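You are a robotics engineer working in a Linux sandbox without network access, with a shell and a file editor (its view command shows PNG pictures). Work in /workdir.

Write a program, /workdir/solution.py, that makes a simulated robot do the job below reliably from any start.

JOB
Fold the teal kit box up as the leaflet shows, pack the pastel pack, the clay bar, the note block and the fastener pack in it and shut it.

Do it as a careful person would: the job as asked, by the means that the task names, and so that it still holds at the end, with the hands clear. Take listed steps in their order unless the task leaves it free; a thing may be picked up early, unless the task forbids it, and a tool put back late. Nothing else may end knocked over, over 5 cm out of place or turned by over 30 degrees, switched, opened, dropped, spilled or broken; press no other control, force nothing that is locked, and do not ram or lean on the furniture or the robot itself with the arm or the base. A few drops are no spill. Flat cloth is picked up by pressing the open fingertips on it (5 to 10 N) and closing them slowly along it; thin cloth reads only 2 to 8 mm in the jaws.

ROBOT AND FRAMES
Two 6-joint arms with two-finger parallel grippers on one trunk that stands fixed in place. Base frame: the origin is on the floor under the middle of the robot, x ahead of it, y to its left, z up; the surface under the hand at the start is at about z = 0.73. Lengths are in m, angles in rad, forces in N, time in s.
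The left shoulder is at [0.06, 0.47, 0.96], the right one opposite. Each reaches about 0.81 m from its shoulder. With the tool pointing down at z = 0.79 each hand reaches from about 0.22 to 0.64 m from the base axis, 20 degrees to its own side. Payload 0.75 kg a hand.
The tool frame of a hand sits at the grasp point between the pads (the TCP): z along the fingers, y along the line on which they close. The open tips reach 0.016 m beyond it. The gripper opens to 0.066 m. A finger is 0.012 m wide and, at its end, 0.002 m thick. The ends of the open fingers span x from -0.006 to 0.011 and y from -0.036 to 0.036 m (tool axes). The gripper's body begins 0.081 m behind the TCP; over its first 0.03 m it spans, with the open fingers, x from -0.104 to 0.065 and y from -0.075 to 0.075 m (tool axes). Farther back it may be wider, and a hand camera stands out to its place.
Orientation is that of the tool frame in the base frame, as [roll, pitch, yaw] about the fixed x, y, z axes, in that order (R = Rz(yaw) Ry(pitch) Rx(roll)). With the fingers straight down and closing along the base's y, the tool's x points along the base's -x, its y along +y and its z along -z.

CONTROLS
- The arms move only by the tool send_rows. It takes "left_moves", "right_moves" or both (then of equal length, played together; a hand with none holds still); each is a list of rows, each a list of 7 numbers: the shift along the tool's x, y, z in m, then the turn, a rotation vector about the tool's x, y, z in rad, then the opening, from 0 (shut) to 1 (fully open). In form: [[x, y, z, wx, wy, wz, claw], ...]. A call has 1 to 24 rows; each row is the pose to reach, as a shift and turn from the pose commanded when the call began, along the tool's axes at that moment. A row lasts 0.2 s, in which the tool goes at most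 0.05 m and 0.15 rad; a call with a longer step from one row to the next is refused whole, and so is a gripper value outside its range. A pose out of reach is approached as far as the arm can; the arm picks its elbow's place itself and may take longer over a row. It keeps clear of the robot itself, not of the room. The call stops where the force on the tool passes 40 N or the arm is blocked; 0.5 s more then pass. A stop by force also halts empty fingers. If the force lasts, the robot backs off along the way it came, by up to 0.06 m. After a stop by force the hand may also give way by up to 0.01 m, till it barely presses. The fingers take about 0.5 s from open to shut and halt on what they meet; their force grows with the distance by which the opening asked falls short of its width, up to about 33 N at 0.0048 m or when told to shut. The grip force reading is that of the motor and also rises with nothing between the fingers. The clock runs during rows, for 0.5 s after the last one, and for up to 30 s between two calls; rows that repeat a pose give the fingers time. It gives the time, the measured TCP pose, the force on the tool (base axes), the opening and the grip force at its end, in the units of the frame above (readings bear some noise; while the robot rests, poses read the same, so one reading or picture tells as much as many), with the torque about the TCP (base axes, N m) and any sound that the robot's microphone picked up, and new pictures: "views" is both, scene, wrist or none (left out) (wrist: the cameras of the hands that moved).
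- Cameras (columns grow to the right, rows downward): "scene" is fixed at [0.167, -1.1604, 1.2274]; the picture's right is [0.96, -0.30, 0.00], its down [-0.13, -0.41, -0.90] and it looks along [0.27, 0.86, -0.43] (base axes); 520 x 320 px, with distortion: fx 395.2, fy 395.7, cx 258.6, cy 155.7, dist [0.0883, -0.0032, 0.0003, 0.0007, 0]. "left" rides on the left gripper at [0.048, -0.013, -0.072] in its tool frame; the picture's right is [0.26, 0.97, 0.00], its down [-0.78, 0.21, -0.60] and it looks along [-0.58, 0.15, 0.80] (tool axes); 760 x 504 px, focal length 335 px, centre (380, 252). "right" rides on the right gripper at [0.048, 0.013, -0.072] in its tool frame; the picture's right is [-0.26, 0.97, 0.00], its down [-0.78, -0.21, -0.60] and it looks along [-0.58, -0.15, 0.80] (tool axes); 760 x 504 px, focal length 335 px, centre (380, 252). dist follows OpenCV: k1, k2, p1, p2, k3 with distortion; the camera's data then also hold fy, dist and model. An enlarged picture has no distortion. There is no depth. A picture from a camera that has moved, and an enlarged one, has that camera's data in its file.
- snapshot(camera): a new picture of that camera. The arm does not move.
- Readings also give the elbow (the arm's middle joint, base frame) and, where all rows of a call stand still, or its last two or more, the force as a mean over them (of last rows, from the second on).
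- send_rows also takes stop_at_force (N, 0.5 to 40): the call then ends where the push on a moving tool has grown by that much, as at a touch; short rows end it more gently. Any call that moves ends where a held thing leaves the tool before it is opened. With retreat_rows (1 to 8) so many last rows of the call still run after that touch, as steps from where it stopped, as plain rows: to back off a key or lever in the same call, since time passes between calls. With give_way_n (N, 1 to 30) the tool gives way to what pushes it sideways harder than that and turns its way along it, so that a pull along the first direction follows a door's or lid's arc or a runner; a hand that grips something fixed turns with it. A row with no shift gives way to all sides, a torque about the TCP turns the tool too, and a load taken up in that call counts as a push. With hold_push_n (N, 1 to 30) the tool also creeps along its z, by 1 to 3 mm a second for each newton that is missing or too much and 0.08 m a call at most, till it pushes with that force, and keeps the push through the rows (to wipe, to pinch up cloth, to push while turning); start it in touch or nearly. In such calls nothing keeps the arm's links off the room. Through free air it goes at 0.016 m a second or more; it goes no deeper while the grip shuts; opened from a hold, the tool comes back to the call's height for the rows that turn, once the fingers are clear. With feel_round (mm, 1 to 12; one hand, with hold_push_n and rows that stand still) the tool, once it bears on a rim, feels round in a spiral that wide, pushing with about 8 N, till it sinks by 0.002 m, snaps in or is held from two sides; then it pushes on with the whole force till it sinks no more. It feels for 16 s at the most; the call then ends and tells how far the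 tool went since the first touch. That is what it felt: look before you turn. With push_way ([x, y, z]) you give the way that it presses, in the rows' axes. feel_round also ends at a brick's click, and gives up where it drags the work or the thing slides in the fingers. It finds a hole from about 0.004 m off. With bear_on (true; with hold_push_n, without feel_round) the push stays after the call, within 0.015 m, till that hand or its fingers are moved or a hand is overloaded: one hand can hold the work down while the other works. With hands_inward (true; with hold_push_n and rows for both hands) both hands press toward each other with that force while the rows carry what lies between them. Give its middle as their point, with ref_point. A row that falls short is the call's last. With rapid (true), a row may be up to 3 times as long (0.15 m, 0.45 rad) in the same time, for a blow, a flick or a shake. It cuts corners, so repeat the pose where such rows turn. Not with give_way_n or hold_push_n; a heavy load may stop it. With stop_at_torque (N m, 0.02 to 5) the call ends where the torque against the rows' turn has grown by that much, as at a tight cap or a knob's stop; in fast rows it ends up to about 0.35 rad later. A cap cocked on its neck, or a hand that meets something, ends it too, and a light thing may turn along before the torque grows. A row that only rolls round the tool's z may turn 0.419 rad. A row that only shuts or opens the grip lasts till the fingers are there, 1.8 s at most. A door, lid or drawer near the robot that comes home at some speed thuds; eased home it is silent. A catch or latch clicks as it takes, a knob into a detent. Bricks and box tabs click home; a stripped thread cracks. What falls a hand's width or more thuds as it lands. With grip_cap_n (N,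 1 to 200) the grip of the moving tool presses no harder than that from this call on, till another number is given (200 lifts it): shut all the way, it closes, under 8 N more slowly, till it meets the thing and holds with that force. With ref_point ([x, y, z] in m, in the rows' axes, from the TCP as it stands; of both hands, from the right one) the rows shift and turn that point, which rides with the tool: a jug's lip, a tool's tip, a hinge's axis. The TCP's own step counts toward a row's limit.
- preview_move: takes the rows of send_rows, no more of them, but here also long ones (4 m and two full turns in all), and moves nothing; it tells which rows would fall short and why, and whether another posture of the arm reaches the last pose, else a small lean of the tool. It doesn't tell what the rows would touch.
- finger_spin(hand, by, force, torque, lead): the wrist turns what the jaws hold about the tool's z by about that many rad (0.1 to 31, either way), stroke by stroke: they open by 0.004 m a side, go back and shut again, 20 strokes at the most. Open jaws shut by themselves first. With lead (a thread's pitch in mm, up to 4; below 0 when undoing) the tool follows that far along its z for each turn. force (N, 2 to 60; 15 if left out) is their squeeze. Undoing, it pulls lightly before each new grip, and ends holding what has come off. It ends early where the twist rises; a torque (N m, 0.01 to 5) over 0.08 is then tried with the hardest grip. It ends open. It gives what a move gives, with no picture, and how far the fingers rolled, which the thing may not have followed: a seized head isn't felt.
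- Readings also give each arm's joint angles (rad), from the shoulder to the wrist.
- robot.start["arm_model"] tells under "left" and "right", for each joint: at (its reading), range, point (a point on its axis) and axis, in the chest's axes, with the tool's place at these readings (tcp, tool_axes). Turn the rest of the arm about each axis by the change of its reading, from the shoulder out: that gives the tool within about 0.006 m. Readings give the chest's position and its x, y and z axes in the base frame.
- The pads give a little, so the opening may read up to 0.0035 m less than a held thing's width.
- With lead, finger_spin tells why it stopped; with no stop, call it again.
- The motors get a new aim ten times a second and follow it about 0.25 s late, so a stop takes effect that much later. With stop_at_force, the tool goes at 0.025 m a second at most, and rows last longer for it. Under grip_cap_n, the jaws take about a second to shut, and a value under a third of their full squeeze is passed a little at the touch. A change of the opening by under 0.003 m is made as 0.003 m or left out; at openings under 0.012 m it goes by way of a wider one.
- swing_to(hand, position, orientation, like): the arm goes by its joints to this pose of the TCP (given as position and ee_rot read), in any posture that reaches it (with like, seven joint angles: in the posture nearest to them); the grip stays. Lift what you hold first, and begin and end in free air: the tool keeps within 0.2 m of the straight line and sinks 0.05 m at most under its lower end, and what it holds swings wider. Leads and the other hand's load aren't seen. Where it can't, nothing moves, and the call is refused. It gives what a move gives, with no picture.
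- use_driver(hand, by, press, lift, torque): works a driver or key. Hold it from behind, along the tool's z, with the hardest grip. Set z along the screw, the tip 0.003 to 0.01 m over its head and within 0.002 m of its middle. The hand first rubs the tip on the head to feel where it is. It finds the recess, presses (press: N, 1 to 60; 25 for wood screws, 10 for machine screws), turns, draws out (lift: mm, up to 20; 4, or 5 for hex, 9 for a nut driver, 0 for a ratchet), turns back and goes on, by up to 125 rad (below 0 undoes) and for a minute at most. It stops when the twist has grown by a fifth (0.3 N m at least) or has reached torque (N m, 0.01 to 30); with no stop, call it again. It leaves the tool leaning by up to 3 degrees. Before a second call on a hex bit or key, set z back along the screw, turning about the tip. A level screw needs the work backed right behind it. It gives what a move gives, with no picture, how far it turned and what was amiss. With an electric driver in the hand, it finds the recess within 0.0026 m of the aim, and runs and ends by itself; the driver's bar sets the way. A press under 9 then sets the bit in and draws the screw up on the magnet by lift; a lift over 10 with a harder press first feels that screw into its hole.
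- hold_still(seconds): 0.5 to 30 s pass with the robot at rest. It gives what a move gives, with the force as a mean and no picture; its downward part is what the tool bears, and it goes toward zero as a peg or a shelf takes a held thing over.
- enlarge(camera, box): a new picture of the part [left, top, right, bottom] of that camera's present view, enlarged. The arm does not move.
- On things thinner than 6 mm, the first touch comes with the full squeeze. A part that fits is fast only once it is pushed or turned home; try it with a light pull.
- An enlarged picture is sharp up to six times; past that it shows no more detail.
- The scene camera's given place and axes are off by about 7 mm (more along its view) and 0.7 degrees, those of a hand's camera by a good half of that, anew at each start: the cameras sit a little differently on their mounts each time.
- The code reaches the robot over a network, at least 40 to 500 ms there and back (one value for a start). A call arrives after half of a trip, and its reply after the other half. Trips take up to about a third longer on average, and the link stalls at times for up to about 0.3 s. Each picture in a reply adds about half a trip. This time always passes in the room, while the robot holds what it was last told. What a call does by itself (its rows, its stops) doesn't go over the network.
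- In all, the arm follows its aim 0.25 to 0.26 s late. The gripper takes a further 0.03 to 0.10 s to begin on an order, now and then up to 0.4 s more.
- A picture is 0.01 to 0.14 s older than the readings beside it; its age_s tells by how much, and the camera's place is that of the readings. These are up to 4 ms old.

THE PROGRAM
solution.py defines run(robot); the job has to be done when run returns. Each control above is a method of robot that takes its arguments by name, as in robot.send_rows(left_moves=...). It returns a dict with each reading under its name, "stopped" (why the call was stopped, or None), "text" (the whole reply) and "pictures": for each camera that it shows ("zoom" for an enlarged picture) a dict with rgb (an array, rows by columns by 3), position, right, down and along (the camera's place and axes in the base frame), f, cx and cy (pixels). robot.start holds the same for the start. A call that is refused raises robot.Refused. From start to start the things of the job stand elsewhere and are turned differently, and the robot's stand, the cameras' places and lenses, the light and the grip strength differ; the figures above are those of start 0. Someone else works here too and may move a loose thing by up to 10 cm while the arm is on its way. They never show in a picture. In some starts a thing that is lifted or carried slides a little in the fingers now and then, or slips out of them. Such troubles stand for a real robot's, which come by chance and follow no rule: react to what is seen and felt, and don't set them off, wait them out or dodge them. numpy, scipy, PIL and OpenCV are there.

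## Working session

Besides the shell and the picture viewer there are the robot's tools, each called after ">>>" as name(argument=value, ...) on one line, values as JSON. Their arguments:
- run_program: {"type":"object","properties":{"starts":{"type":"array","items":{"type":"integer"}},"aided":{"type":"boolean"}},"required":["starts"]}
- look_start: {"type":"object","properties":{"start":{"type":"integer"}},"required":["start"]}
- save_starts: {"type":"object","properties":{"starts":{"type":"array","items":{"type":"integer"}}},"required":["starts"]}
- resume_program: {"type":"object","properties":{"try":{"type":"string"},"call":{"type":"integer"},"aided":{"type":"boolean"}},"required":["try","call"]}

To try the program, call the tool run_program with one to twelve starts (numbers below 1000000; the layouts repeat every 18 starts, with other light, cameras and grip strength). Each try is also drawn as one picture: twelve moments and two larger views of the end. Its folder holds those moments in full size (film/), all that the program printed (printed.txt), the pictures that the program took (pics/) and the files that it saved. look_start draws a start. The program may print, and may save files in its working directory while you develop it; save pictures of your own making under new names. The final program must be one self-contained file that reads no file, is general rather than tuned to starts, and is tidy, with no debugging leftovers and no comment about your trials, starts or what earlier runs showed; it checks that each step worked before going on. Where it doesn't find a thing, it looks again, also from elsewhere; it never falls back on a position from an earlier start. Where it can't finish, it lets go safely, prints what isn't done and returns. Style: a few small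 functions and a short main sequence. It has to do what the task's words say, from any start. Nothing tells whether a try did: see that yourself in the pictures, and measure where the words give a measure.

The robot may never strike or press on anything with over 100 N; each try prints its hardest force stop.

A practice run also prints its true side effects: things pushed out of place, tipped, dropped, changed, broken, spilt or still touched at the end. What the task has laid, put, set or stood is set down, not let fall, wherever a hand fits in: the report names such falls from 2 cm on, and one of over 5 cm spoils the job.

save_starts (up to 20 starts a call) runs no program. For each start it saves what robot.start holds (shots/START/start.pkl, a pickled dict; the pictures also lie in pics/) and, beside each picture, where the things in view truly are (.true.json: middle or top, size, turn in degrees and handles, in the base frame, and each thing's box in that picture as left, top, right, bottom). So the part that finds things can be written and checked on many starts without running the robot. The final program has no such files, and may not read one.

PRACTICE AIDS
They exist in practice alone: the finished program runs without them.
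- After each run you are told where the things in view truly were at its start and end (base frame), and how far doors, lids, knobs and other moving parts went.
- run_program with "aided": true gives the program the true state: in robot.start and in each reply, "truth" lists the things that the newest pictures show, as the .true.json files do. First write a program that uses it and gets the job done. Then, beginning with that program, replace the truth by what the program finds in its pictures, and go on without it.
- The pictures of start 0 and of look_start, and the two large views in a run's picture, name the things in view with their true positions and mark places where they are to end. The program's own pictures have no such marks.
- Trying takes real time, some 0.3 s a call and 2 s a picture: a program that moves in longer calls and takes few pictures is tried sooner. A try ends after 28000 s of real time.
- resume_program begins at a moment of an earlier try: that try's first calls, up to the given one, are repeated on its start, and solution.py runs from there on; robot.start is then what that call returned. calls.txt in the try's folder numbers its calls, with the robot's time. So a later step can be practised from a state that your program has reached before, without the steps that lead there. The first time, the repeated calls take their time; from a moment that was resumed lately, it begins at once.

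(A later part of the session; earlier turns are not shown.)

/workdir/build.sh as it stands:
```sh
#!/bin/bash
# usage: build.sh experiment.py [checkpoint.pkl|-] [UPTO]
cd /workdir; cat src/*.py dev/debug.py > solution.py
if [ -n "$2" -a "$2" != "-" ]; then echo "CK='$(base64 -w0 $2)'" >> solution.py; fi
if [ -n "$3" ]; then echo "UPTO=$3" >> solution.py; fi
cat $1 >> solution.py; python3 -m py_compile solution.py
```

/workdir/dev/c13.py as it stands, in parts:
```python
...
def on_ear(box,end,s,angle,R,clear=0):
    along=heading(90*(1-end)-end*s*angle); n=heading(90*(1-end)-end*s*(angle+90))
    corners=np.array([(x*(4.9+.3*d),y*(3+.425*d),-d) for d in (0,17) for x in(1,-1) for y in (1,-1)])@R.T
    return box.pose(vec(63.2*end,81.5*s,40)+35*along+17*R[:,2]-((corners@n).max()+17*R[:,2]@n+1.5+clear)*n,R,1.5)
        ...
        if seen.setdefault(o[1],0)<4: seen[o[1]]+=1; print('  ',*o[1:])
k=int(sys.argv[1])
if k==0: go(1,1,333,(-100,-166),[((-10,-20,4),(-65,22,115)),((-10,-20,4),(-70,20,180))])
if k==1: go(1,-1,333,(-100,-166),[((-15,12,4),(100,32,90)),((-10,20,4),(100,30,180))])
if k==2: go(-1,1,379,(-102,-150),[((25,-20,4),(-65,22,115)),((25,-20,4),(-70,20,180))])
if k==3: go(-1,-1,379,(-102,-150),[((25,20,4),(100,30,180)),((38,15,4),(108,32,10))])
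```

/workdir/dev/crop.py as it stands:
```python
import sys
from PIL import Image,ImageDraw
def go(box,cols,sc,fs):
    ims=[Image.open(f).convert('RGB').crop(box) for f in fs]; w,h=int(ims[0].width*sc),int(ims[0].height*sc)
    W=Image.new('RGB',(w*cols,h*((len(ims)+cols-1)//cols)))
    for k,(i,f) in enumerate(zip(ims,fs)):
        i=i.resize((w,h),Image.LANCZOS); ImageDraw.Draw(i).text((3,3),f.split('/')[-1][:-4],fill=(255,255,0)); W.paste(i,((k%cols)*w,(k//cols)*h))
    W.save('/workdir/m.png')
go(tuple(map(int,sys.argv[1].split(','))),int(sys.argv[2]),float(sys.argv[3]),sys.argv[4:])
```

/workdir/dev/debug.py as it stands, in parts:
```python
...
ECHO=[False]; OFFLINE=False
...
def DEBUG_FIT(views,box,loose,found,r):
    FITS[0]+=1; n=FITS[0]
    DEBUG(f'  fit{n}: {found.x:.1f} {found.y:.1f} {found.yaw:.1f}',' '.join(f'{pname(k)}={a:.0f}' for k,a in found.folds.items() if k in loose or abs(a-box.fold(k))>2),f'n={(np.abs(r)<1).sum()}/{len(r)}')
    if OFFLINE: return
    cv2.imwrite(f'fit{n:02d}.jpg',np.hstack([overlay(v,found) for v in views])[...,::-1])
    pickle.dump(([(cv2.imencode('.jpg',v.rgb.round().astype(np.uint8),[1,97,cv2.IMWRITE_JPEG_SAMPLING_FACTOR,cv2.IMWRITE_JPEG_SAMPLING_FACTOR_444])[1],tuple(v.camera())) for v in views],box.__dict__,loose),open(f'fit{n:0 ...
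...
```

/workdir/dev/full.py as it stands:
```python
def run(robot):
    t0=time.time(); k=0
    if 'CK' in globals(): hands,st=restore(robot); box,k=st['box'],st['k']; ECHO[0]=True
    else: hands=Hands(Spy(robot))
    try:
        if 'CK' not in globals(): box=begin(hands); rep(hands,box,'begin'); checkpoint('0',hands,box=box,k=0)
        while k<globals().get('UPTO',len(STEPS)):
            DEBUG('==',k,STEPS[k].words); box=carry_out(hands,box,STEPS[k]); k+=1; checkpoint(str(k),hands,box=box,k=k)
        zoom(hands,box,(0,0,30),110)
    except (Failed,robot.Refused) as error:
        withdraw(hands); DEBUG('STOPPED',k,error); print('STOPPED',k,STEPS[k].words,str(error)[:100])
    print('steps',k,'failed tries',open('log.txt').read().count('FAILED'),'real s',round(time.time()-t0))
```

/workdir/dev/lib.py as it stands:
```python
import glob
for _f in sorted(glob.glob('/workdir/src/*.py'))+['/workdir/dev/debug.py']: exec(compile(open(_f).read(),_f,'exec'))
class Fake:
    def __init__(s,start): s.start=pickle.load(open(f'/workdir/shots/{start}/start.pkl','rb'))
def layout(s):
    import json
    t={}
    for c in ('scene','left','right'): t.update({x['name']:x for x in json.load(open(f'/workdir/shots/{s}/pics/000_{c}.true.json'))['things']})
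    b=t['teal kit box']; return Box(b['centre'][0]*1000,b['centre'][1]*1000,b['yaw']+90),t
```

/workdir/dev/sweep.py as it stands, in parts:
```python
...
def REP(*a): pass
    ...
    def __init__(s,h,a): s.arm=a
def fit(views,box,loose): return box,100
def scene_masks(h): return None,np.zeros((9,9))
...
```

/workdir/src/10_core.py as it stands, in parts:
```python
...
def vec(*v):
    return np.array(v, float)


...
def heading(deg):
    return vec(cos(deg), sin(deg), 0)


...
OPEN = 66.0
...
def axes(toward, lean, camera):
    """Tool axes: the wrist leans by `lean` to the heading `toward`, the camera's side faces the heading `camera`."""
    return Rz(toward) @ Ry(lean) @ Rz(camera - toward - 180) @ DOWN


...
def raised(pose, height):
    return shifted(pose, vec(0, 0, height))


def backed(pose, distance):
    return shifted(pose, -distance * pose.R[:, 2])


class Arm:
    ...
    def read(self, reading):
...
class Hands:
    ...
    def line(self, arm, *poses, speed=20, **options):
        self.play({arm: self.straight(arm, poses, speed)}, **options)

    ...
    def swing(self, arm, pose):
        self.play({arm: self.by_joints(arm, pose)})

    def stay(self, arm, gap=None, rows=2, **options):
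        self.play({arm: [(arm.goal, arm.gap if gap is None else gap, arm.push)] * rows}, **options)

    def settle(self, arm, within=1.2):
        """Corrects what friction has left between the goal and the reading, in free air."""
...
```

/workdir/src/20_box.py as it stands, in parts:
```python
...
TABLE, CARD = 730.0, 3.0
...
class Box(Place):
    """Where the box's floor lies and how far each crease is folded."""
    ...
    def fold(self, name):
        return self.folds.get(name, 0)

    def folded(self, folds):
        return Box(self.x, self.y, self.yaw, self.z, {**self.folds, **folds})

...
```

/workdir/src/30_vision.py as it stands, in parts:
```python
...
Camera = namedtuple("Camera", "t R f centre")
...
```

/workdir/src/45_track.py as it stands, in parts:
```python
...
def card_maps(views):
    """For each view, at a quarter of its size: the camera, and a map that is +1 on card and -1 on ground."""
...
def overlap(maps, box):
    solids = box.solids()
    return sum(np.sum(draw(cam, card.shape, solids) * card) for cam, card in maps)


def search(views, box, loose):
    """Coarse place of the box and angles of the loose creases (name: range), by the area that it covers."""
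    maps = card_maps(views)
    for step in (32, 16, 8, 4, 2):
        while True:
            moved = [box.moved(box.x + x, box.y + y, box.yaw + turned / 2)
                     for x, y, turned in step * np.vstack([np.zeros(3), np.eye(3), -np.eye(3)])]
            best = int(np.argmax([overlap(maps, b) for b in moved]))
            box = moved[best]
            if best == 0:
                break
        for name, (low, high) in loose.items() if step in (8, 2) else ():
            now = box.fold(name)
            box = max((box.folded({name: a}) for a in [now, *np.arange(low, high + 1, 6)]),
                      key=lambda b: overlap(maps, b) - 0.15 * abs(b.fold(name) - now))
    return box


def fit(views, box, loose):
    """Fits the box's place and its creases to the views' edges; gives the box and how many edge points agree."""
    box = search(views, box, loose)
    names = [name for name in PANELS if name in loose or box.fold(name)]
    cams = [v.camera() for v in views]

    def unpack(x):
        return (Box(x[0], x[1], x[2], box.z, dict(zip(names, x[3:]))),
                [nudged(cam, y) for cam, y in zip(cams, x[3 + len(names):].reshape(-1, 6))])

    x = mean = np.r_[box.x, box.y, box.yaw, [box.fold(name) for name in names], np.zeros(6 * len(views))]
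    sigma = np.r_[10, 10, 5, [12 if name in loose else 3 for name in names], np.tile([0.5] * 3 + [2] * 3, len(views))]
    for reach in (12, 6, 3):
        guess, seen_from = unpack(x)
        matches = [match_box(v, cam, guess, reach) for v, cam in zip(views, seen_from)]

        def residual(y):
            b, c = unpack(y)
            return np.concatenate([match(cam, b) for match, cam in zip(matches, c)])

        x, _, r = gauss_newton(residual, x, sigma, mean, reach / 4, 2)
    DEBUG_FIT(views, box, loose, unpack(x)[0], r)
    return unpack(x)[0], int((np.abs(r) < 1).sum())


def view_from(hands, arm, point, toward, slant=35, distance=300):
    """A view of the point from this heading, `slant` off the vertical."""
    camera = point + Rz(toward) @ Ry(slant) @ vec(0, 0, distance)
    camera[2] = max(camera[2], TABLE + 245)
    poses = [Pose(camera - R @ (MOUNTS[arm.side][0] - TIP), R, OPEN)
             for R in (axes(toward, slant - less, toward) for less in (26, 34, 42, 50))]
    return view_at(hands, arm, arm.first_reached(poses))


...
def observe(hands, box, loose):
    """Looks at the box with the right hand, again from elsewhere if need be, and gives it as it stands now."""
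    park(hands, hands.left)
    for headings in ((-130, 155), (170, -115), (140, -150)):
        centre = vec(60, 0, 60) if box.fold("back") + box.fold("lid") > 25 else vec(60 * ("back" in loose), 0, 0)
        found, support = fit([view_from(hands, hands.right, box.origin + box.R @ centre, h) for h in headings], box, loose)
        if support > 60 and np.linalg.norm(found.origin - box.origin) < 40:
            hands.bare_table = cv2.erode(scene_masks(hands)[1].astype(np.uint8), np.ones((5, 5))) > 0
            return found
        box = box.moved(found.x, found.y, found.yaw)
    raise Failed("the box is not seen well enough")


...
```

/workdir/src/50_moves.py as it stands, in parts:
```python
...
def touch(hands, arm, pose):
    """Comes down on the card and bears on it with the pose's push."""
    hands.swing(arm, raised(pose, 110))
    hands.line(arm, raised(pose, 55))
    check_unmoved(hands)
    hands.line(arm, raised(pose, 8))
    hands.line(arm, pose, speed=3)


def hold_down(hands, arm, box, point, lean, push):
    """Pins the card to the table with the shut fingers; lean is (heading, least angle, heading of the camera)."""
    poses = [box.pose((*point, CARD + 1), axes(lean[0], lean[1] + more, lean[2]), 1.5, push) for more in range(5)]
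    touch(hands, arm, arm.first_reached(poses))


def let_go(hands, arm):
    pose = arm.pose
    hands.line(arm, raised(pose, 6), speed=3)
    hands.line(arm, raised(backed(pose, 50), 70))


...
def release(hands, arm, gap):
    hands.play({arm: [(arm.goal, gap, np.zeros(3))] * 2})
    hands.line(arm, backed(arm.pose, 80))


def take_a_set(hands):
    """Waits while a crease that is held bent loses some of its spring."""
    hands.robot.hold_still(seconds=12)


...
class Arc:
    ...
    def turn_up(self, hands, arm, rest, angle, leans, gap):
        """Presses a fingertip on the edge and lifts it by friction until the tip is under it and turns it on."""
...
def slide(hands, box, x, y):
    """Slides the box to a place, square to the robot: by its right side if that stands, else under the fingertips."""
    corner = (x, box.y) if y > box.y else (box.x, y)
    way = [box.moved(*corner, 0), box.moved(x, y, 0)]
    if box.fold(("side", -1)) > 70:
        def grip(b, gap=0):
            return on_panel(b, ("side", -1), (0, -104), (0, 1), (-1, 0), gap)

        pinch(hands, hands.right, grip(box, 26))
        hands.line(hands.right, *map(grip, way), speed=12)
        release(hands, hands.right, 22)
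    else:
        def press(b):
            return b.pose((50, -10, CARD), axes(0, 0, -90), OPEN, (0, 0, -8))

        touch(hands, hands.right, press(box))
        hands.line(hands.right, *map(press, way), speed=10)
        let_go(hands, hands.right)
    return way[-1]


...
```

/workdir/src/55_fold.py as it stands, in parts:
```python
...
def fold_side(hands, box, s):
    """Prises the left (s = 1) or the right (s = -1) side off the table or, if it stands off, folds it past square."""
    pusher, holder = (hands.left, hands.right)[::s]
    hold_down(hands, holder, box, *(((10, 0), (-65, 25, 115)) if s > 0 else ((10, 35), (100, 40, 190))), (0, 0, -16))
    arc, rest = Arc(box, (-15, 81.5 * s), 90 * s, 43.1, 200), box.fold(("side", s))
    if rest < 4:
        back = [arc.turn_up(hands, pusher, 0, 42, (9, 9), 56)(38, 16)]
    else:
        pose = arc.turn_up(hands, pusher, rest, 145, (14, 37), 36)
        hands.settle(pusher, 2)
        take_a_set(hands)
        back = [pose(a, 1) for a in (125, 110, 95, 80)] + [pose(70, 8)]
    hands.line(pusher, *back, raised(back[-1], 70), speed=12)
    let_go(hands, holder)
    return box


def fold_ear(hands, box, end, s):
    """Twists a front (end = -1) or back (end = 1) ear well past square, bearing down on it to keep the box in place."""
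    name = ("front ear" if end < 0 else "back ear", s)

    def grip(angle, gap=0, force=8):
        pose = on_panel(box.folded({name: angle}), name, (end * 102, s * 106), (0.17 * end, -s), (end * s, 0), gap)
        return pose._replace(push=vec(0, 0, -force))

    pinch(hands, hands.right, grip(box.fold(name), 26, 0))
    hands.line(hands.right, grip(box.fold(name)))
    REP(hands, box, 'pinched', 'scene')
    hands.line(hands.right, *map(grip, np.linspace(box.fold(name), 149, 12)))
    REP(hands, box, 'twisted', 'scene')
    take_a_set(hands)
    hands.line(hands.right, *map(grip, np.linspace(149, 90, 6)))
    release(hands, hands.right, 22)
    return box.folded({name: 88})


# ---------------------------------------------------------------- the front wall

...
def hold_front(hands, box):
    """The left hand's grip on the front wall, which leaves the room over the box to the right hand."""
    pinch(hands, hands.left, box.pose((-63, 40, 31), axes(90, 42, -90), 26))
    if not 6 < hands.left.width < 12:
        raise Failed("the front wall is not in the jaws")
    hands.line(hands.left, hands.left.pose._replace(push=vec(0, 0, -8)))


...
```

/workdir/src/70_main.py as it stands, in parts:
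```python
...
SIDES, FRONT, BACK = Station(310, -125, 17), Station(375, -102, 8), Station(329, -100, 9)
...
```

View /workdir/m.png

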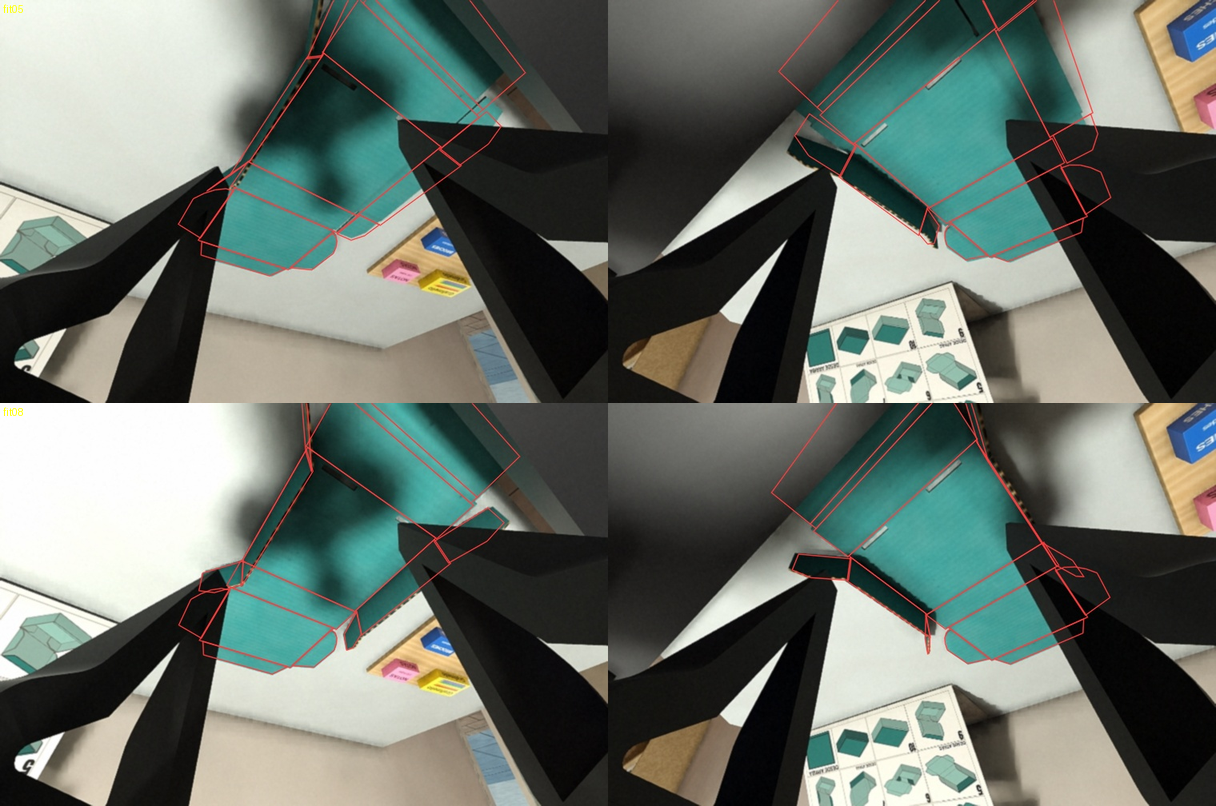

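```bash
cd /workdir && python3 - <<'E'
def sub(f,a,b):
    s=open(f).read(); assert s.count(a)==1,(f,a,s.count(a)); open(f,'w').write(s.replace(a,b))
def between(f,a,b,new):
    s=open(f).read(); i=s.index(a); j=s.index(b,i); open(f,'w').write(s[:i]+new+s[j:])
between('src/45_track.py','def search(','    names = [name','''def search(views, box, loose, steps=(32, 16, 8, 4, 2)):
    """Coarse place of the box and angles of the loose creases (name: range), by the area that it covers."""
    maps = card_maps(views)
    for step in steps:
        while step:
            moved = [box.moved(box.x + x, box.y + y, box.yaw + turned / 2)
                     for x, y, turned in step * np.vstack([np.zeros(3), np.eye(3), -np.eye(3)])]
            best = int(np.argmax([overlap(maps, b) for b in moved]))
            box = moved[best]
            if best == 0:
                break
        for name, (low, high) in loose.items() if step in (0, 2, 8) else ():
            now = box.fold(name)
            box = max((box.folded({name: a}) for a in [now, *np.arange(low, high + 1, 6)]),
                      key=lambda b: overlap(maps, b) - 0.15 * abs(b.fold(name) - now))
    return box


def fit_edges(views, box, loose):
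    """Fits the box's place and its creases to the views' edges; gives the box and the edge points' residuals."""
''')
between('src/45_track.py','    DEBUG_FIT(','def view_from','''    return unpack(x)[0], r


def fit(views, box, loose):
    """The best fit from the guesses that the box is as expected, is folded otherwise or has moved; and whether it is good."""
    guesses = (box, search(views, box, loose, (0, 4, 2)), search(views, box, loose))
    found, r = max((fit_edges(views, guess, loose) for guess in guesses), key=lambda result: np.sum(np.abs(result[1]) < 1))
    DEBUG_FIT(views, box, loose, found, r)
    return found, np.sum(np.abs(r) < 1) > max(60, 0.6 * len(r))


''')
sub('src/45_track.py','found, support = fit(','found, good = fit(')
sub('src/45_track.py','if support > 60 and','if good and')
sub('src/45_track.py','''        box = box.moved(found.x, found.y, found.yaw)
''','''        if good or np.linalg.norm(found.origin - box.origin) < 120:
            box = box.moved(found.x, found.y, found.yaw)
''')
sub('src/55_fold.py','''        back = [arc.turn_up(hands, pusher, 0, 42, (9, 9), 56)(38, 16)]
''','''        back = [arc.turn_up(hands, pusher, 0, 42, (9, 9), 56)(38, 16)]
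        folds = {("side", s): 18}
''')
sub('src/55_fold.py','''[pose(70, 8)]
''','''[pose(70, 8)]
        folds = {("side", s): 88, ("front ear", s): -18, ("back ear", s): -18}
''')
sub('src/55_fold.py','''    let_go(hands, holder)
    return box
''','''    let_go(hands, holder)
    return box.folded(folds)
''')
between('src/55_fold.py','def fold_ear(','# ---------------------------------------------------------------- the front wall','''def on_ear(box, end, s, angle, R, clear=0):
    """The shut fingers against the outer face of an ear that has turned in by that angle."""
    along, inward = (heading(90 * (1 - end) - end * s * a) for a in (angle, angle + 90))
    corners = np.array([(x * (4.9 + 0.3 * d), y * (3 + 0.425 * d), 17 - d) for d in (0, 17) for x in (1, -1) for y in (1, -1)])
    standoff = (corners @ R.T @ inward).max() + CARD / 2 + clear
    push = 1.7 * inward * (angle > 0 and not clear)
    return box.pose(vec(63.2 * end, 81.5 * s, 40) + 35 * along - standoff * inward + 17 * R[:, 2], R, 1.5, push)


def fold_ear(hands, box, end, s):
    """Pushes a front (end = -1) or back (end = 1) ear well past square while the other hand holds the box."""
    name = ("front ear" if end < 0 else "back ear", s)
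    pusher, holder = (hands.left, hands.right)[::s if end < 0 else -1]
    if end > 0:
        hold_front(hands, box)
    else:
        hold_down(hands, holder, box, *(((25, -20), (-70, 20, 180)) if s > 0 else ((40, 15), (100, 30, 180))), (0, 0, -12))
    R = axes(*{(-1, 1): (90, 22, -90), (-1, -1): (-90, 10, 0), (1, 1): (-60, 28, 180), (1, -1): (180, 20, 0)}[end, s])
    pose, rest = partial(on_ear, box, end, s, R=R), box.fold(name)
    hands.swing(pusher, backed(pose(rest, clear=10), 70))
    hands.line(pusher, pose(rest, clear=10))
    hands.line(pusher, *map(pose, np.linspace(rest, 149, 12)), speed=8)
    hands.settle(pusher, 1.5)
    REP(hands, box, 'pushed', 'scene')
    take_a_set(hands)
    hands.line(pusher, *[pose(a, clear=1) for a in (130, 110, 90)], pose(75, clear=3), backed(pose(75, clear=3), 70), speed=12)
    if end > 0:
        release(hands, holder, 18)
    else:
        let_go(hands, holder)
    return box.folded({name: 88})


''')
# flat drag: lead by the friction
between('src/50_moves.py','''        def press(b):''','''        let_go(hands, hands.right)''','''        def press(b, drag=np.zeros(3)):
            return b.pose((50, -10, CARD), axes(0, 0, -90), OPEN)._replace(push=drag + (0, 0, -8))

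        touch(hands, hands.right, press(box))
        for before, after in zip([box] + way, way):
            step = after.origin - before.origin
            drag = 4.5 * step / max(np.linalg.norm(step), 4)
            hands.line(hands.right, press(before, drag), press(after, drag), speed=10)
        hands.stay(hands.right)
        REP(hands, box, 'dragged')
''')
sub('src/50_moves.py','''    hands.line(arm, raised(pose, 8))
''','''    hands.line(arm, raised(pose, 8))
''')
E
sed -i 's/^def fit(views,box,loose): return box,100/def fit(views,box,loose): return box,True/' dev/sweep.py
cat > dev/refit.py <<'E'
import sys
exec(open('/workdir/dev/lib.py').read()); OFFLINE=True; ECHO[0]=True
class V:
    def __init__(s,j,c): s.rgb=cv2.imdecode(j,1).astype(np.float32); s.c=Camera(*c)
    def camera(s): return s.c
def load(f):
    vs,b,loose=pickle.load(open(f,'rb')); box=Box(0,0,0); box.__dict__.update(b); return [V(*v) for v in vs],box,loose
if __name__=='__main__':
    for f in sys.argv[1:]:
        vs,box,loose=load(f); t=time.time(); print(f[-22:],fit(vs,box,loose)[1],round(time.time()-t,1))
E
python3 dev/refit.py runs/061_start7/fit0[45689].pkl; python3 dev/sweep.py "[1,7,17]" "[2,3,6,7]"
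```

```text
  fit1: 323.0 -132.5 2.4 RS=19 RFE=3 RBE=-0 n=295/305
s/061_start7/fit04.pkl True 0.4
  fit2: 323.5 -133.2 2.3 RS=90 RFE=-4 RBE=-23 n=277/309
s/061_start7/fit05.pkl True 0.5
  fit3: 323.1 -133.5 2.3 RS=94 RFE=-38 RBE=-41 n=296/339
s/061_start7/fit06.pkl True 0.4
  fit4: 323.9 -133.4 2.5 LS=92 LFE=-15 LBE=-19 n=287/358
s/061_start7/fit08.pkl True 0.5
  fit5: 376.4 -102.7 -0.2  n=299/381
s/061_start7/fit09.pkl True 0.3
--- layout 1 edge -56 easel -402
2 turn in the left front ear :  at 379,-149
3 turn in the right front ear :  FAIL the left hand cannot reach [ 419. -134.  742.]
6 turn in the left back ear :  at 333,-166
--- layout 7 edge 45 easel -298
2 turn in the left front ear :  at 379,-104
6 turn in the left back ear :  at 333,-102
--- layout 17 edge 34 easel -296
2 turn in the left front ear :  at 379,-104
6 turn in the left back ear :  at 333,-102
```

```bash
cd /workdir && sed -i 's/((40, 15), (100, 30, 180))/((32, 17), (108, 30, 180))/' src/55_fold.py && python3 dev/sweep.py "[1,7]" "[3]" && ./build.sh dev/full.py - 8
```

```text
--- layout 1 edge -56 easel -402
--- layout 7 edge 45 easel -298
```

```bash
cd /workdir && ./build.sh dev/full.py
```

```text
(no output)
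```

>>> run_program(starts=[7], aided=true)

```text
start 7: the program ran to its end; ended at 675 s after 315 calls; force stops 0; side effects: none; picture: runs/062_start7/film.png
truly, at the start (base frame, m): teal kit box middle [0.335, -0.153, 0.731], turned -84.0 degrees; pastel pack middle [0.423, 0.202, 0.747], turned -82.0 degrees; teal kit box inside top [0.337, -0.152, 0.733], turned -84.0 degrees; clay bar middle [0.333, 0.19, 0.748], turned -82.0 degrees; note block middle [0.436, 0.1, 0.747], turned -82.0 degrees; fastener pack middle [0.347, 0.088, 0.748], turned -82.0 degrees; school goods board middle [0.384, 0.151, 0.734], turned -82.0 degrees; teal kit box left front ear middle [0.235, -0.06, 0.731], turned to -0.0 degrees (shut 90.0, open 0.0); teal kit box left side middle [0.325, -0.05, 0.731], turned to 0.0 degrees (shut 90.0, open 0.0); teal kit box front wall middle [0.248, -0.162, 0.731], turned to -0.0 degrees (shut 90.0, open 0.0); teal kit box wall top middle [0.223, -0.164, 0.731], turned to -0.0 degrees (shut 90.0, open 0.0); teal kit box inner wall middle [0.198, -0.167, 0.731], turned to -0.0 degrees (shut 90.0, open 0.0); teal kit box left back ear middle [0.412, -0.041, 0.731], turned to 0.0 degrees (shut 90.0, open 0.0); teal kit box left lid wing middle [0.499, -0.042, 0.731], turned to 0.0 degrees (shut 90.0, open 0.0); teal kit box back wall middle [0.423, -0.143, 0.731], turned to -0.0 degrees (shut 90.0, open 0.0); teal kit box right front ear middle [0.256, -0.265, 0.731], turned to -0.0 degrees (shut 90.0, open 0.0)
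truly, at the end (base frame, m): teal kit box middle [0.39, -0.254, 0.731], turned 162.0 degrees; pastel pack middle [0.423, 0.202, 0.747], turned -82.0 degrees; teal kit box inside top [0.39, -0.256, 0.733], turned 162.0 degrees; clay bar middle [0.333, 0.19, 0.748], turned -82.0 degrees; note block middle [0.436, 0.1, 0.747], turned -82.0 degrees; fastener pack middle [0.347, 0.088, 0.748], turned -82.0 degrees; teal kit box right front ear middle [0.35, -0.163, 0.761], turned to 66.5 degrees (shut 90.0, open 0.0); teal kit box right side middle [0.305, -0.226, 0.752], turned to 68.1 degrees (shut 90.0, open 0.0); teal kit box right back ear middle [0.273, -0.307, 0.749], turned to -13.0 degrees (shut 90.0, open 0.0); teal kit box front wall middle [0.418, -0.17, 0.732], turned to 1.5 degrees (shut 90.0, open 0.0); teal kit box wall top middle [0.426, -0.147, 0.733], turned to 0.8 degrees (shut 90.0, open 0.0); teal kit box left front ear middle [0.464, -0.21, 0.755], turned to 87.3 degrees (shut 90.0, open 0.0); teal kit box inner wall middle [0.433, -0.123, 0.734], turned to 0.9 degrees (shut 90.0, open 0.0); teal kit box back wall middle [0.363, -0.338, 0.736], turned to 11.7 degrees (shut 90.0, open 0.0); teal kit box right lid wing middle [0.248, -0.388, 0.752], turned to 0.6 degrees (shut 90.0, open 0.0); school goods board middle [0.384, 0.151, 0.734], turned -82.0 degrees
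truly, parts that move: teal kit box left front ear turns from 90 (shut) to 0 (open) degrees: -0 at the start, -27.9 to 158.2 on the way, 87.3 at the end; teal kit box left side turns from 90 (shut) to 0 (open) degrees: 0 at the start, 0 to 146.1 on the way, 85.9 at the end; teal kit box front wall turns from 90 (shut) to 0 (open) degrees: -0 at the start, -10.6 to 15.1 on the way, 1.5 at the end; teal kit box wall top turns from 90 (shut) to 0 (open) degrees: -0 at the start, -0 to 7.3 on the way, 0.8 at the end; teal kit box inner wall turns from 90 (shut) to 0 (open) degrees: -0 at the start, -0 to 2.3 on the way, 0.9 at the end; teal kit box left back ear turns from 90 (shut) to 0 (open) degrees: 0 at the start, -27.9 to 0.3 on the way, -9.7 at the end; teal kit box left lid wing turns from 90 (shut) to 0 (open) degrees: 0 at the start, 0 to 0.2 on the way, 0.2 at the end; teal kit box back wall turns from 90 (shut) to 0 (open) degrees: -0 at the start, -0.3 to 35.5 on the way, 11.7 at the end
STOPPED 3 turn in the right front ear the box is not seen well enough
steps 3 failed tries 0 real s 375
```

```bash
cd /workdir; cat runs/062_start7/log.txt | tail -n +3; ls runs/062_start7/pics/*scene.png | tail -8
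```

```text
[56] begin:  box(-5 -2 -1 y0 t0)
checkpoint 0 at call 56
== 0 fold up the right side
  bring 340.3 -150.5 5.9 to 310 -125
[65] dragged:  box(-26 19 -1 y-2 t0) |r 25 14 2 e -0 3 -1 F -5 -7 10 w65.9 g0
  fit2: 321.9 -130.1 3.9  n=292/302
  bring 321.9 -130.1 3.9 to 310 -125
[87] turned: RS=11 box(-8 -3 -1 y0 t0) |l 7 34 3 e -3 -1 -1 F -6 10 25 w0.3 g0 |r -22 -67 36 e -7 20 2 F -1 -1 -5 w56.0 g0
  fit3: 321.0 -129.7 3.7 RS=10 RFE=3 RBE=-0 n=296/303
[98] fold up the right side:  box(-8 -2 -1 y0 t0)
  bring 321.0 -129.7 3.7 to 310 -125
[114] turned: RBE=-19 RFE=-19 RS=144 box(-7 -4 -1 y0 t0) |l 9 34 3 e -1 -1 -1 F -3 8 23 w0.6 g0 |r -18 -47 31 e -3 -2 1 F -4 -9 18 w35.8 g0
  fit4: 320.0 -130.2 3.6 RS=89 RFE=-17 RBE=-17 n=284/310
[129] fold up the right side: RBE=-17 RFE=-17 RS=88 box(-7 -2 -0 y0 t0)
checkpoint 1 at call 129
== 1 fold up the left side
  bring 320.0 -130.2 3.6 to 310 -125
[145] turned: LS=28 box(-7 -2 -1 y0 t0) |l -17 91 22 e -2 5 -11 F -5 24 3 w57.6 g6 |r 11 -1 4 e 1 -1 0 F 0 -4 24 w1.6 g0
  fit5: 320.7 -130.4 3.8 LS=9 LFE=3 LBE=0 n=281/316
[156] fold up the left side: LS=9 box(-9 -3 -1 y0 t0)
  bring 320.7 -130.4 3.8 to 310 -125
[169] turned: LBE=-13 LFE=-13 LS=141 box(-8 -2 -1 y0 t0) |l -17 44 33 e -2 -1 3 F 0 5 13 w35.5 g0 |r 8 -0 4 e -2 -0 0 F -4 -6 26 w0.6 g0
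  fit6: 321.4 -129.7 4.0 LS=90 LFE=-11 LBE=-15 n=263/308
[184] fold up the left side: LS=87 box(-8 -1 -1 y-0 t0)
checkpoint 2 at call 184
== 2 turn in the left front ear
  bring 321.4 -129.7 4.0 to 375 -102
  fit7: 375.1 -103.1 -0.0  n=262/337
  bring 375.1 -103.1 -0.0 to 375 -102
[215] pushed: LFE=92 LS=92 box(41 -16 -1 y-9 t0) |l -16 55 24 e 25 10 -1 F 6 -6 -3 w1.9 g0 |r 44 -32 4 e 19 -12 -0 F 6 -2 13 w1.0 g0
  fit8: 412.4 -112.7 -9.1 LFE=60 n=332/397
[228] turn in the left front ear: LFE=53 LS=87 box(-4 -2 -1 y0 t0)
  bring 412.4 -112.7 -9.1 to 375 -102
  fit9: 378.8 -104.1 -0.2  n=274/334
  bring 378.8 -104.1 -0.2 to 375 -102
[262] pushed: LFE=152 LS=92 box(-3 -2 -1 y0 t0) |l -37 43 26 e 4 -2 2 F 6 -8 -3 w2.2 g0 |r 22 -19 3 e -3 1 -1 F -3 -4 20 w0.6 g0
  fit10: 380.1 -103.9 -0.1 LFE=88 n=273/336
[275] turn in the left front ear: LFE=88 LS=86 box(-4 -2 -1 y0 t0)
checkpoint 3 at call 275
== 3 turn in the right front ear
  bring 380.1 -103.9 -0.1 to 375 -102
[290] pushed: back=2 front=-6 inner=2 RFE=14 RS=116 box(34 17 2 y-2 t2) |l 68 36 5 e 36 19 1 F 8 4 16 w1.6 g0 |r -39 -51 22 e 2 -3 -1 F -12 -11 -3 w0.0 g0
  fit11: 494.9 -194.3 -58.2 RFE=-18 n=14/36
  fit12: 378.4 -260.7 51.5 RFE=-6 n=14/22
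  fit13: 361.4 -352.9 68.1 RFE=88 n=65/127
STOPPED 3 the box is not seen well enough
runs/062_start7/pics/263_scene.png
runs/062_start7/pics/270_scene.png
runs/062_start7/pics/282_scene.png
runs/062_start7/pics/287_scene.png
runs/062_start7/pics/297_scene.png
runs/062_start7/pics/311_scene.png
runs/062_start7/pics/316_scene.png
runs/062_start7/pics/326_scene.png
```

```bash
cd /workdir && ls runs/062_start7/pics/*scene.png | tail -16 | tr '\n' ' '; cd runs/062_start7/pics; python3 /workdir/dev/crop.py 110,70,350,240 3 2 $(ls *scene.png | tail -12|head -9); mv m.png /workdir/m.png 2>/dev/null; sed -n '205,216p;280,300p' ../calls.txt | cut -c1-150
```

```text
runs/062_start7/pics/187_scene.png runs/062_start7/pics/192_scene.png runs/062_start7/pics/200_scene.png runs/062_start7/pics/217_scene.png runs/062_start7/pics/221_scene.png runs/062_start7/pics/233_scene.png runs/062_start7/pics/238_scene.png runs/062_start7/pics/249_scene.png runs/062_start7/pics/263_scene.png runs/062_start7/pics/270_scene.png runs/062_start7/pics/282_scene.png runs/062_start7/pics/287_scene.png runs/062_start7/pics/297_scene.png runs/062_start7/pics/311_scene.png runs/062_start7/pics/316_scene.png runs/062_start7/pics/326_scene.png 205 412.8 s snapshot
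206 414.5 s send_rows
207 416.1 s send_rows
208 421.8 s send_rows
209 424.1 s send_rows
210 425.9 s send_rows
211 431.4 s send_rows
212 432.8 s send_rows
213 434.1 s send_rows
214 435.4 s send_rows
215 435.9 s snapshot
216 449.0 s hold_still
280 585.0 s snapshot
281 586.7 s send_rows
282 588.3 s send_rows
283 594.1 s send_rows
284 596.2 s send_rows
285 597.9 s send_rows
286 603.7 s send_rows
287 605.0 s send_rows
288 606.4 s send_rows
289 607.8 s send_rows
290 608.2 s snapshot
291 621.3 s hold_still
292 624.9 s send_rows
293 626.3 s send_rows
294 628.5 s send_rows
295 632.8 s send_rows
296 637.9 s send_rows
297 639.3 s send_rows
298 639.8 s snapshot
299 643.6 s send_rows
300 645.0 s send_rows
```

View /workdir/m.png

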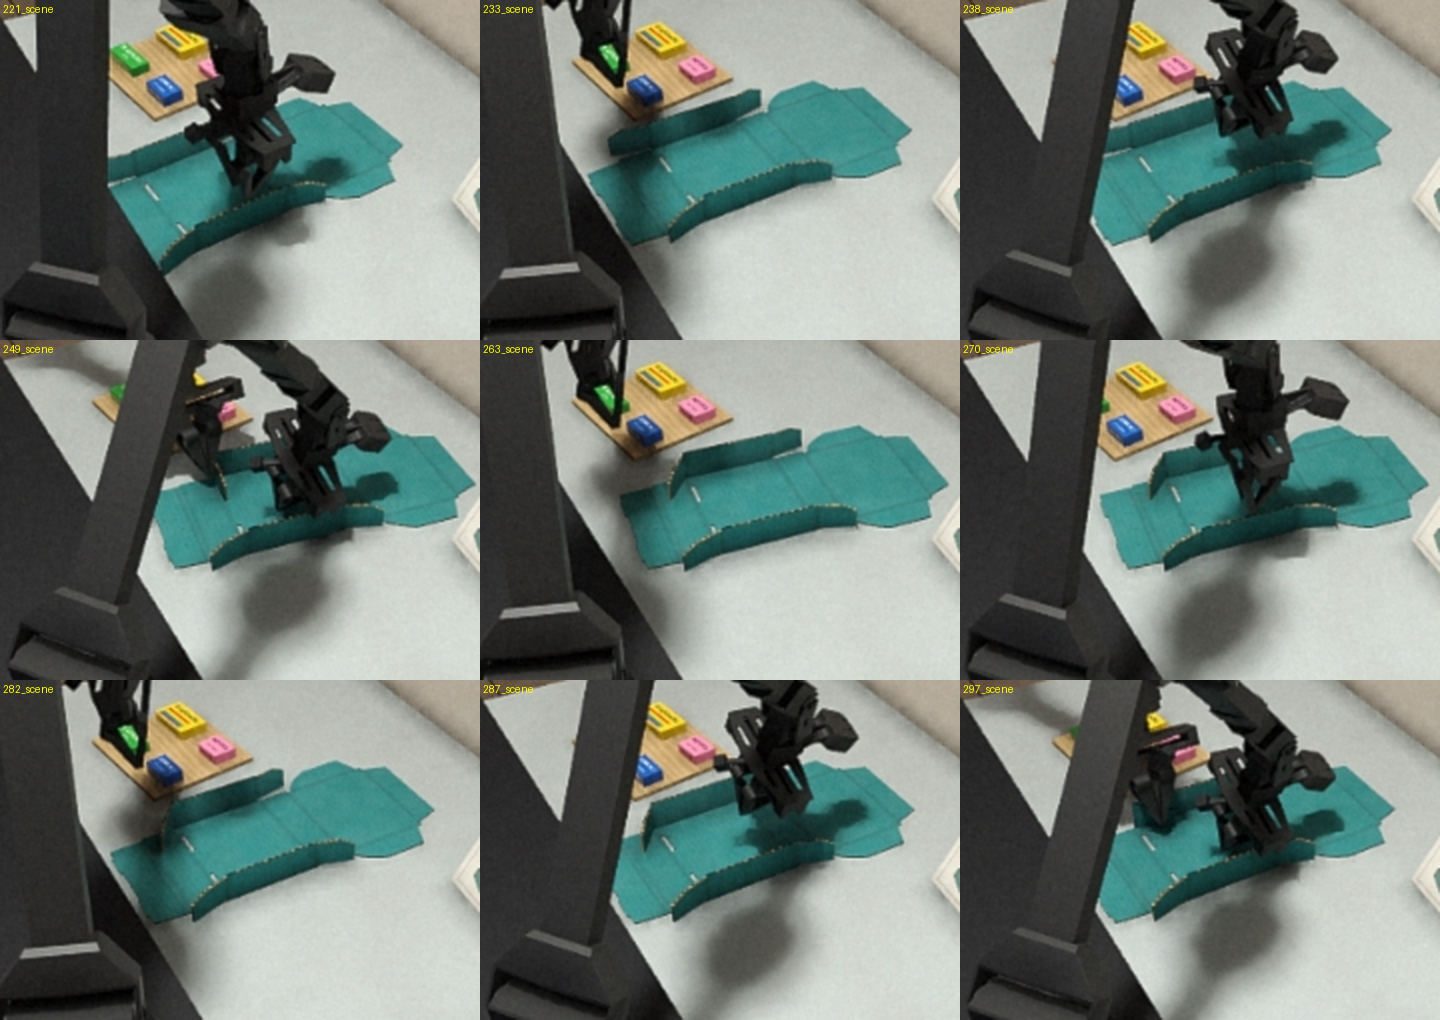

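```bash
cd /workdir
python3 - <<'E'
s=open('dev/c12.py').read(); s=s[:s.index('k=int(')]+'''k=int(sys.argv[1])
F=[(u,v,4) for u in (90,130,170) for v in (20,60)]+[(170,95,4),(50,81.5,46),(95,83,44),(55,96,25),(105,100,25),(130,112,8)]
if k==0: go(-1,1,379,(-102,-150),F)
if k==1: go(-1,1,340,(-102,-166),F)
if k==2: go(-1,-1,379,(-102,-150),[(u,v,4) for u in (0,25,50,90) for v in (15,)]+[(50,81.5,46),(0,81.5,46),(95,83,44)])
if k==3: go(1,1,350,(-122,-166),[(-61,v,48) for v in (20,50,75)]+[(-55,96,25),(-55,81.5,46),(170,95,4),(200,95,4)])
'''
open('dev/c12.py','w').write(s)
E
for k in 0 1; do python3 dev/c12.py $k > /tmp/c12_$k.txt & done; wait;for k in 2 3; do python3 dev/c12.py $k > /tmp/c12_$k.txt & done; wait; tail -n 30 /tmp/c12_?.txt; python3 dev/sweep.py "range(18)" "[0,2,6,10]" | grep -o -E "layout [0-9]+ edge \S+|at [0-9]+,-[0-9]+" | tr '\n' ' ' | sed 's/layout/\nlayout/g'
```

```text
==> /tmp/c12_0.txt <==
-1 1 379 right reach [np.float64(1.26582260150382), np.float64(1.5087733467619149)] table=26 plat=43
   (130, 112, 8) (120, 28, -150) 41 242 19 19 0.61
   (130, 112, 8) (135, 28, -150) 36 221 17 15 0.56
   (105, 100, 25) (90, 44, 120) 24 231 17 10 0.73
   (105, 100, 25) (90, 36, -150) 23 239 23 10 0.78
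   (95, 83, 44) (90, 50, -150) 18 229 17 6 0.72
   (95, 83, 44) (90, 50, -180) 17 232 17 8 0.72
   (50, 81.5, 46) (75, 50, 60) 13 191 30 6 0.9
   (55, 96, 25) (75, 44, -150) 9 209 12 10 0.89
   (55, 96, 25) (90, 50, 90) 9 178 12 7 0.64

==> /tmp/c12_1.txt <==
-1 1 340 right reach [np.float64(1.3773836627559177), np.float64(1.6815490749123043)] plat=15 table=26
   (130, 112, 8) (120, 20, -120) 32 199 22 26 0.74
   (105, 100, 25) (75, 36, -150) 33 216 22 10 0.92
   (95, 83, 44) (75, 50, 60) 32 197 28 7 0.92
   (130, 112, 8) (135, 20, -120) 29 192 24 23 0.72
   (105, 100, 25) (75, 36, -120) 28 205 25 10 0.91
   (95, 83, 44) (75, 44, -120) 27 197 23 7 0.91
   (55, 96, 25) (60, 50, 60) 24 177 12 8 1.09
   (55, 96, 25) (60, 44, 60) 20 173 24 7 1.06
   (170, 95, 4) (120, 36, 120) 43 224 11 30 0.42

==> /tmp/c12_2.txt <==
-1 -1 379 right reach [np.float64(1.9530418414397146), np.float64(2.0951767323384987)] table=26 easel=37 plat=47
   (0, 81.5, 46) (90, 36, -90) 42 123 49 13 0.55
   (0, 81.5, 46) (105, 50, 90) 42 101 30 13 0.35
   (50, 81.5, 46) (90, 28, -90) 36 173 57 11 0.78
   (50, 81.5, 46) (75, 28, -90) 41 184 54 11 0.97
   (95, 83, 44) (90, 36, -90) 67 218 47 10 0.78
   (95, 83, 44) (90, 36, 90) 49 218 51 10 0.8
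   (0, 15, 4) (105, 28, -150) 11 123 20 3 0.6

==> /tmp/c12_3.txt <==
1 1 350 right reach [np.float64(0.9811690392682838), np.float64(1.2322107067109311)] table=26
   (-55, 81.5, 46) (120, 50, -180) 18 18 21 8 0.28
   (-55, 81.5, 46) (120, 50, -150) 16 17 19 5 0.29
   (-61, 75, 48) (105, 50, 120) 15 17 32 8 0.29
   (-61, 75, 48) (135, 28, -150) 12 16 63 7 0.49
   (-55, 96, 25) (135, 36, -180) 11 17 24 8 0.28
   (-55, 96, 25) (135, 36, -150) 11 15 25 6 0.28
   (-61, 50, 48) (165, 20, -30) 10 14 96 6 0.99

layout 0 edge -16 at 314,-160 at 379,-109 at 333,-121 
layout 1 edge -56 at 314,-199 at 379,-149 at 333,-166 at 333,-148 
layout 2 edge 34 at 314,-127 at 379,-104 at 333,-102 
layout 3 edge 47 at 314,-127 at 379,-104 at 333,-102 
layout 4 edge 33 at 314,-127 at 379,-104 at 333,-102 
layout 5 edge 12 at 314,-132 at 379,-109 at 333,-112 
layout 6 edge 27 at 314,-127 at 379,-104 at 333,-102 
layout 7 edge 45 at 314,-127 at 379,-104 at 333,-102 
layout 8 edge 53 at 379,-104 at 333,-102 
layout 9 edge -17 at 314,-154 at 379,-110 at 333,-134 at 333,-111 
layout 10 edge -12 at 314,-152 at 379,-105 at 333,-126 at 333,-107 
layout 11 edge 47 at 314,-127 at 379,-104 at 333,-102 
layout 12 edge -8 at 314,-143 at 379,-104 at 333,-127 at 333,-102 
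layout 13 edge -5 at 314,-144 at 379,-104 at 333,-126 at 333,-102 
layout 14 edge 12 at 314,-128 at 379,-104 at 333,-105 
layout 15 edge 1 at 314,-142 at 379,-104 at 333,-102 
layout 16 edge -1 at 314,-145 at 379,-104 at 333,-120 at 333,-102 
layout 17 edge 34 at 314,-127 at 379,-104 at 333,-102 
```

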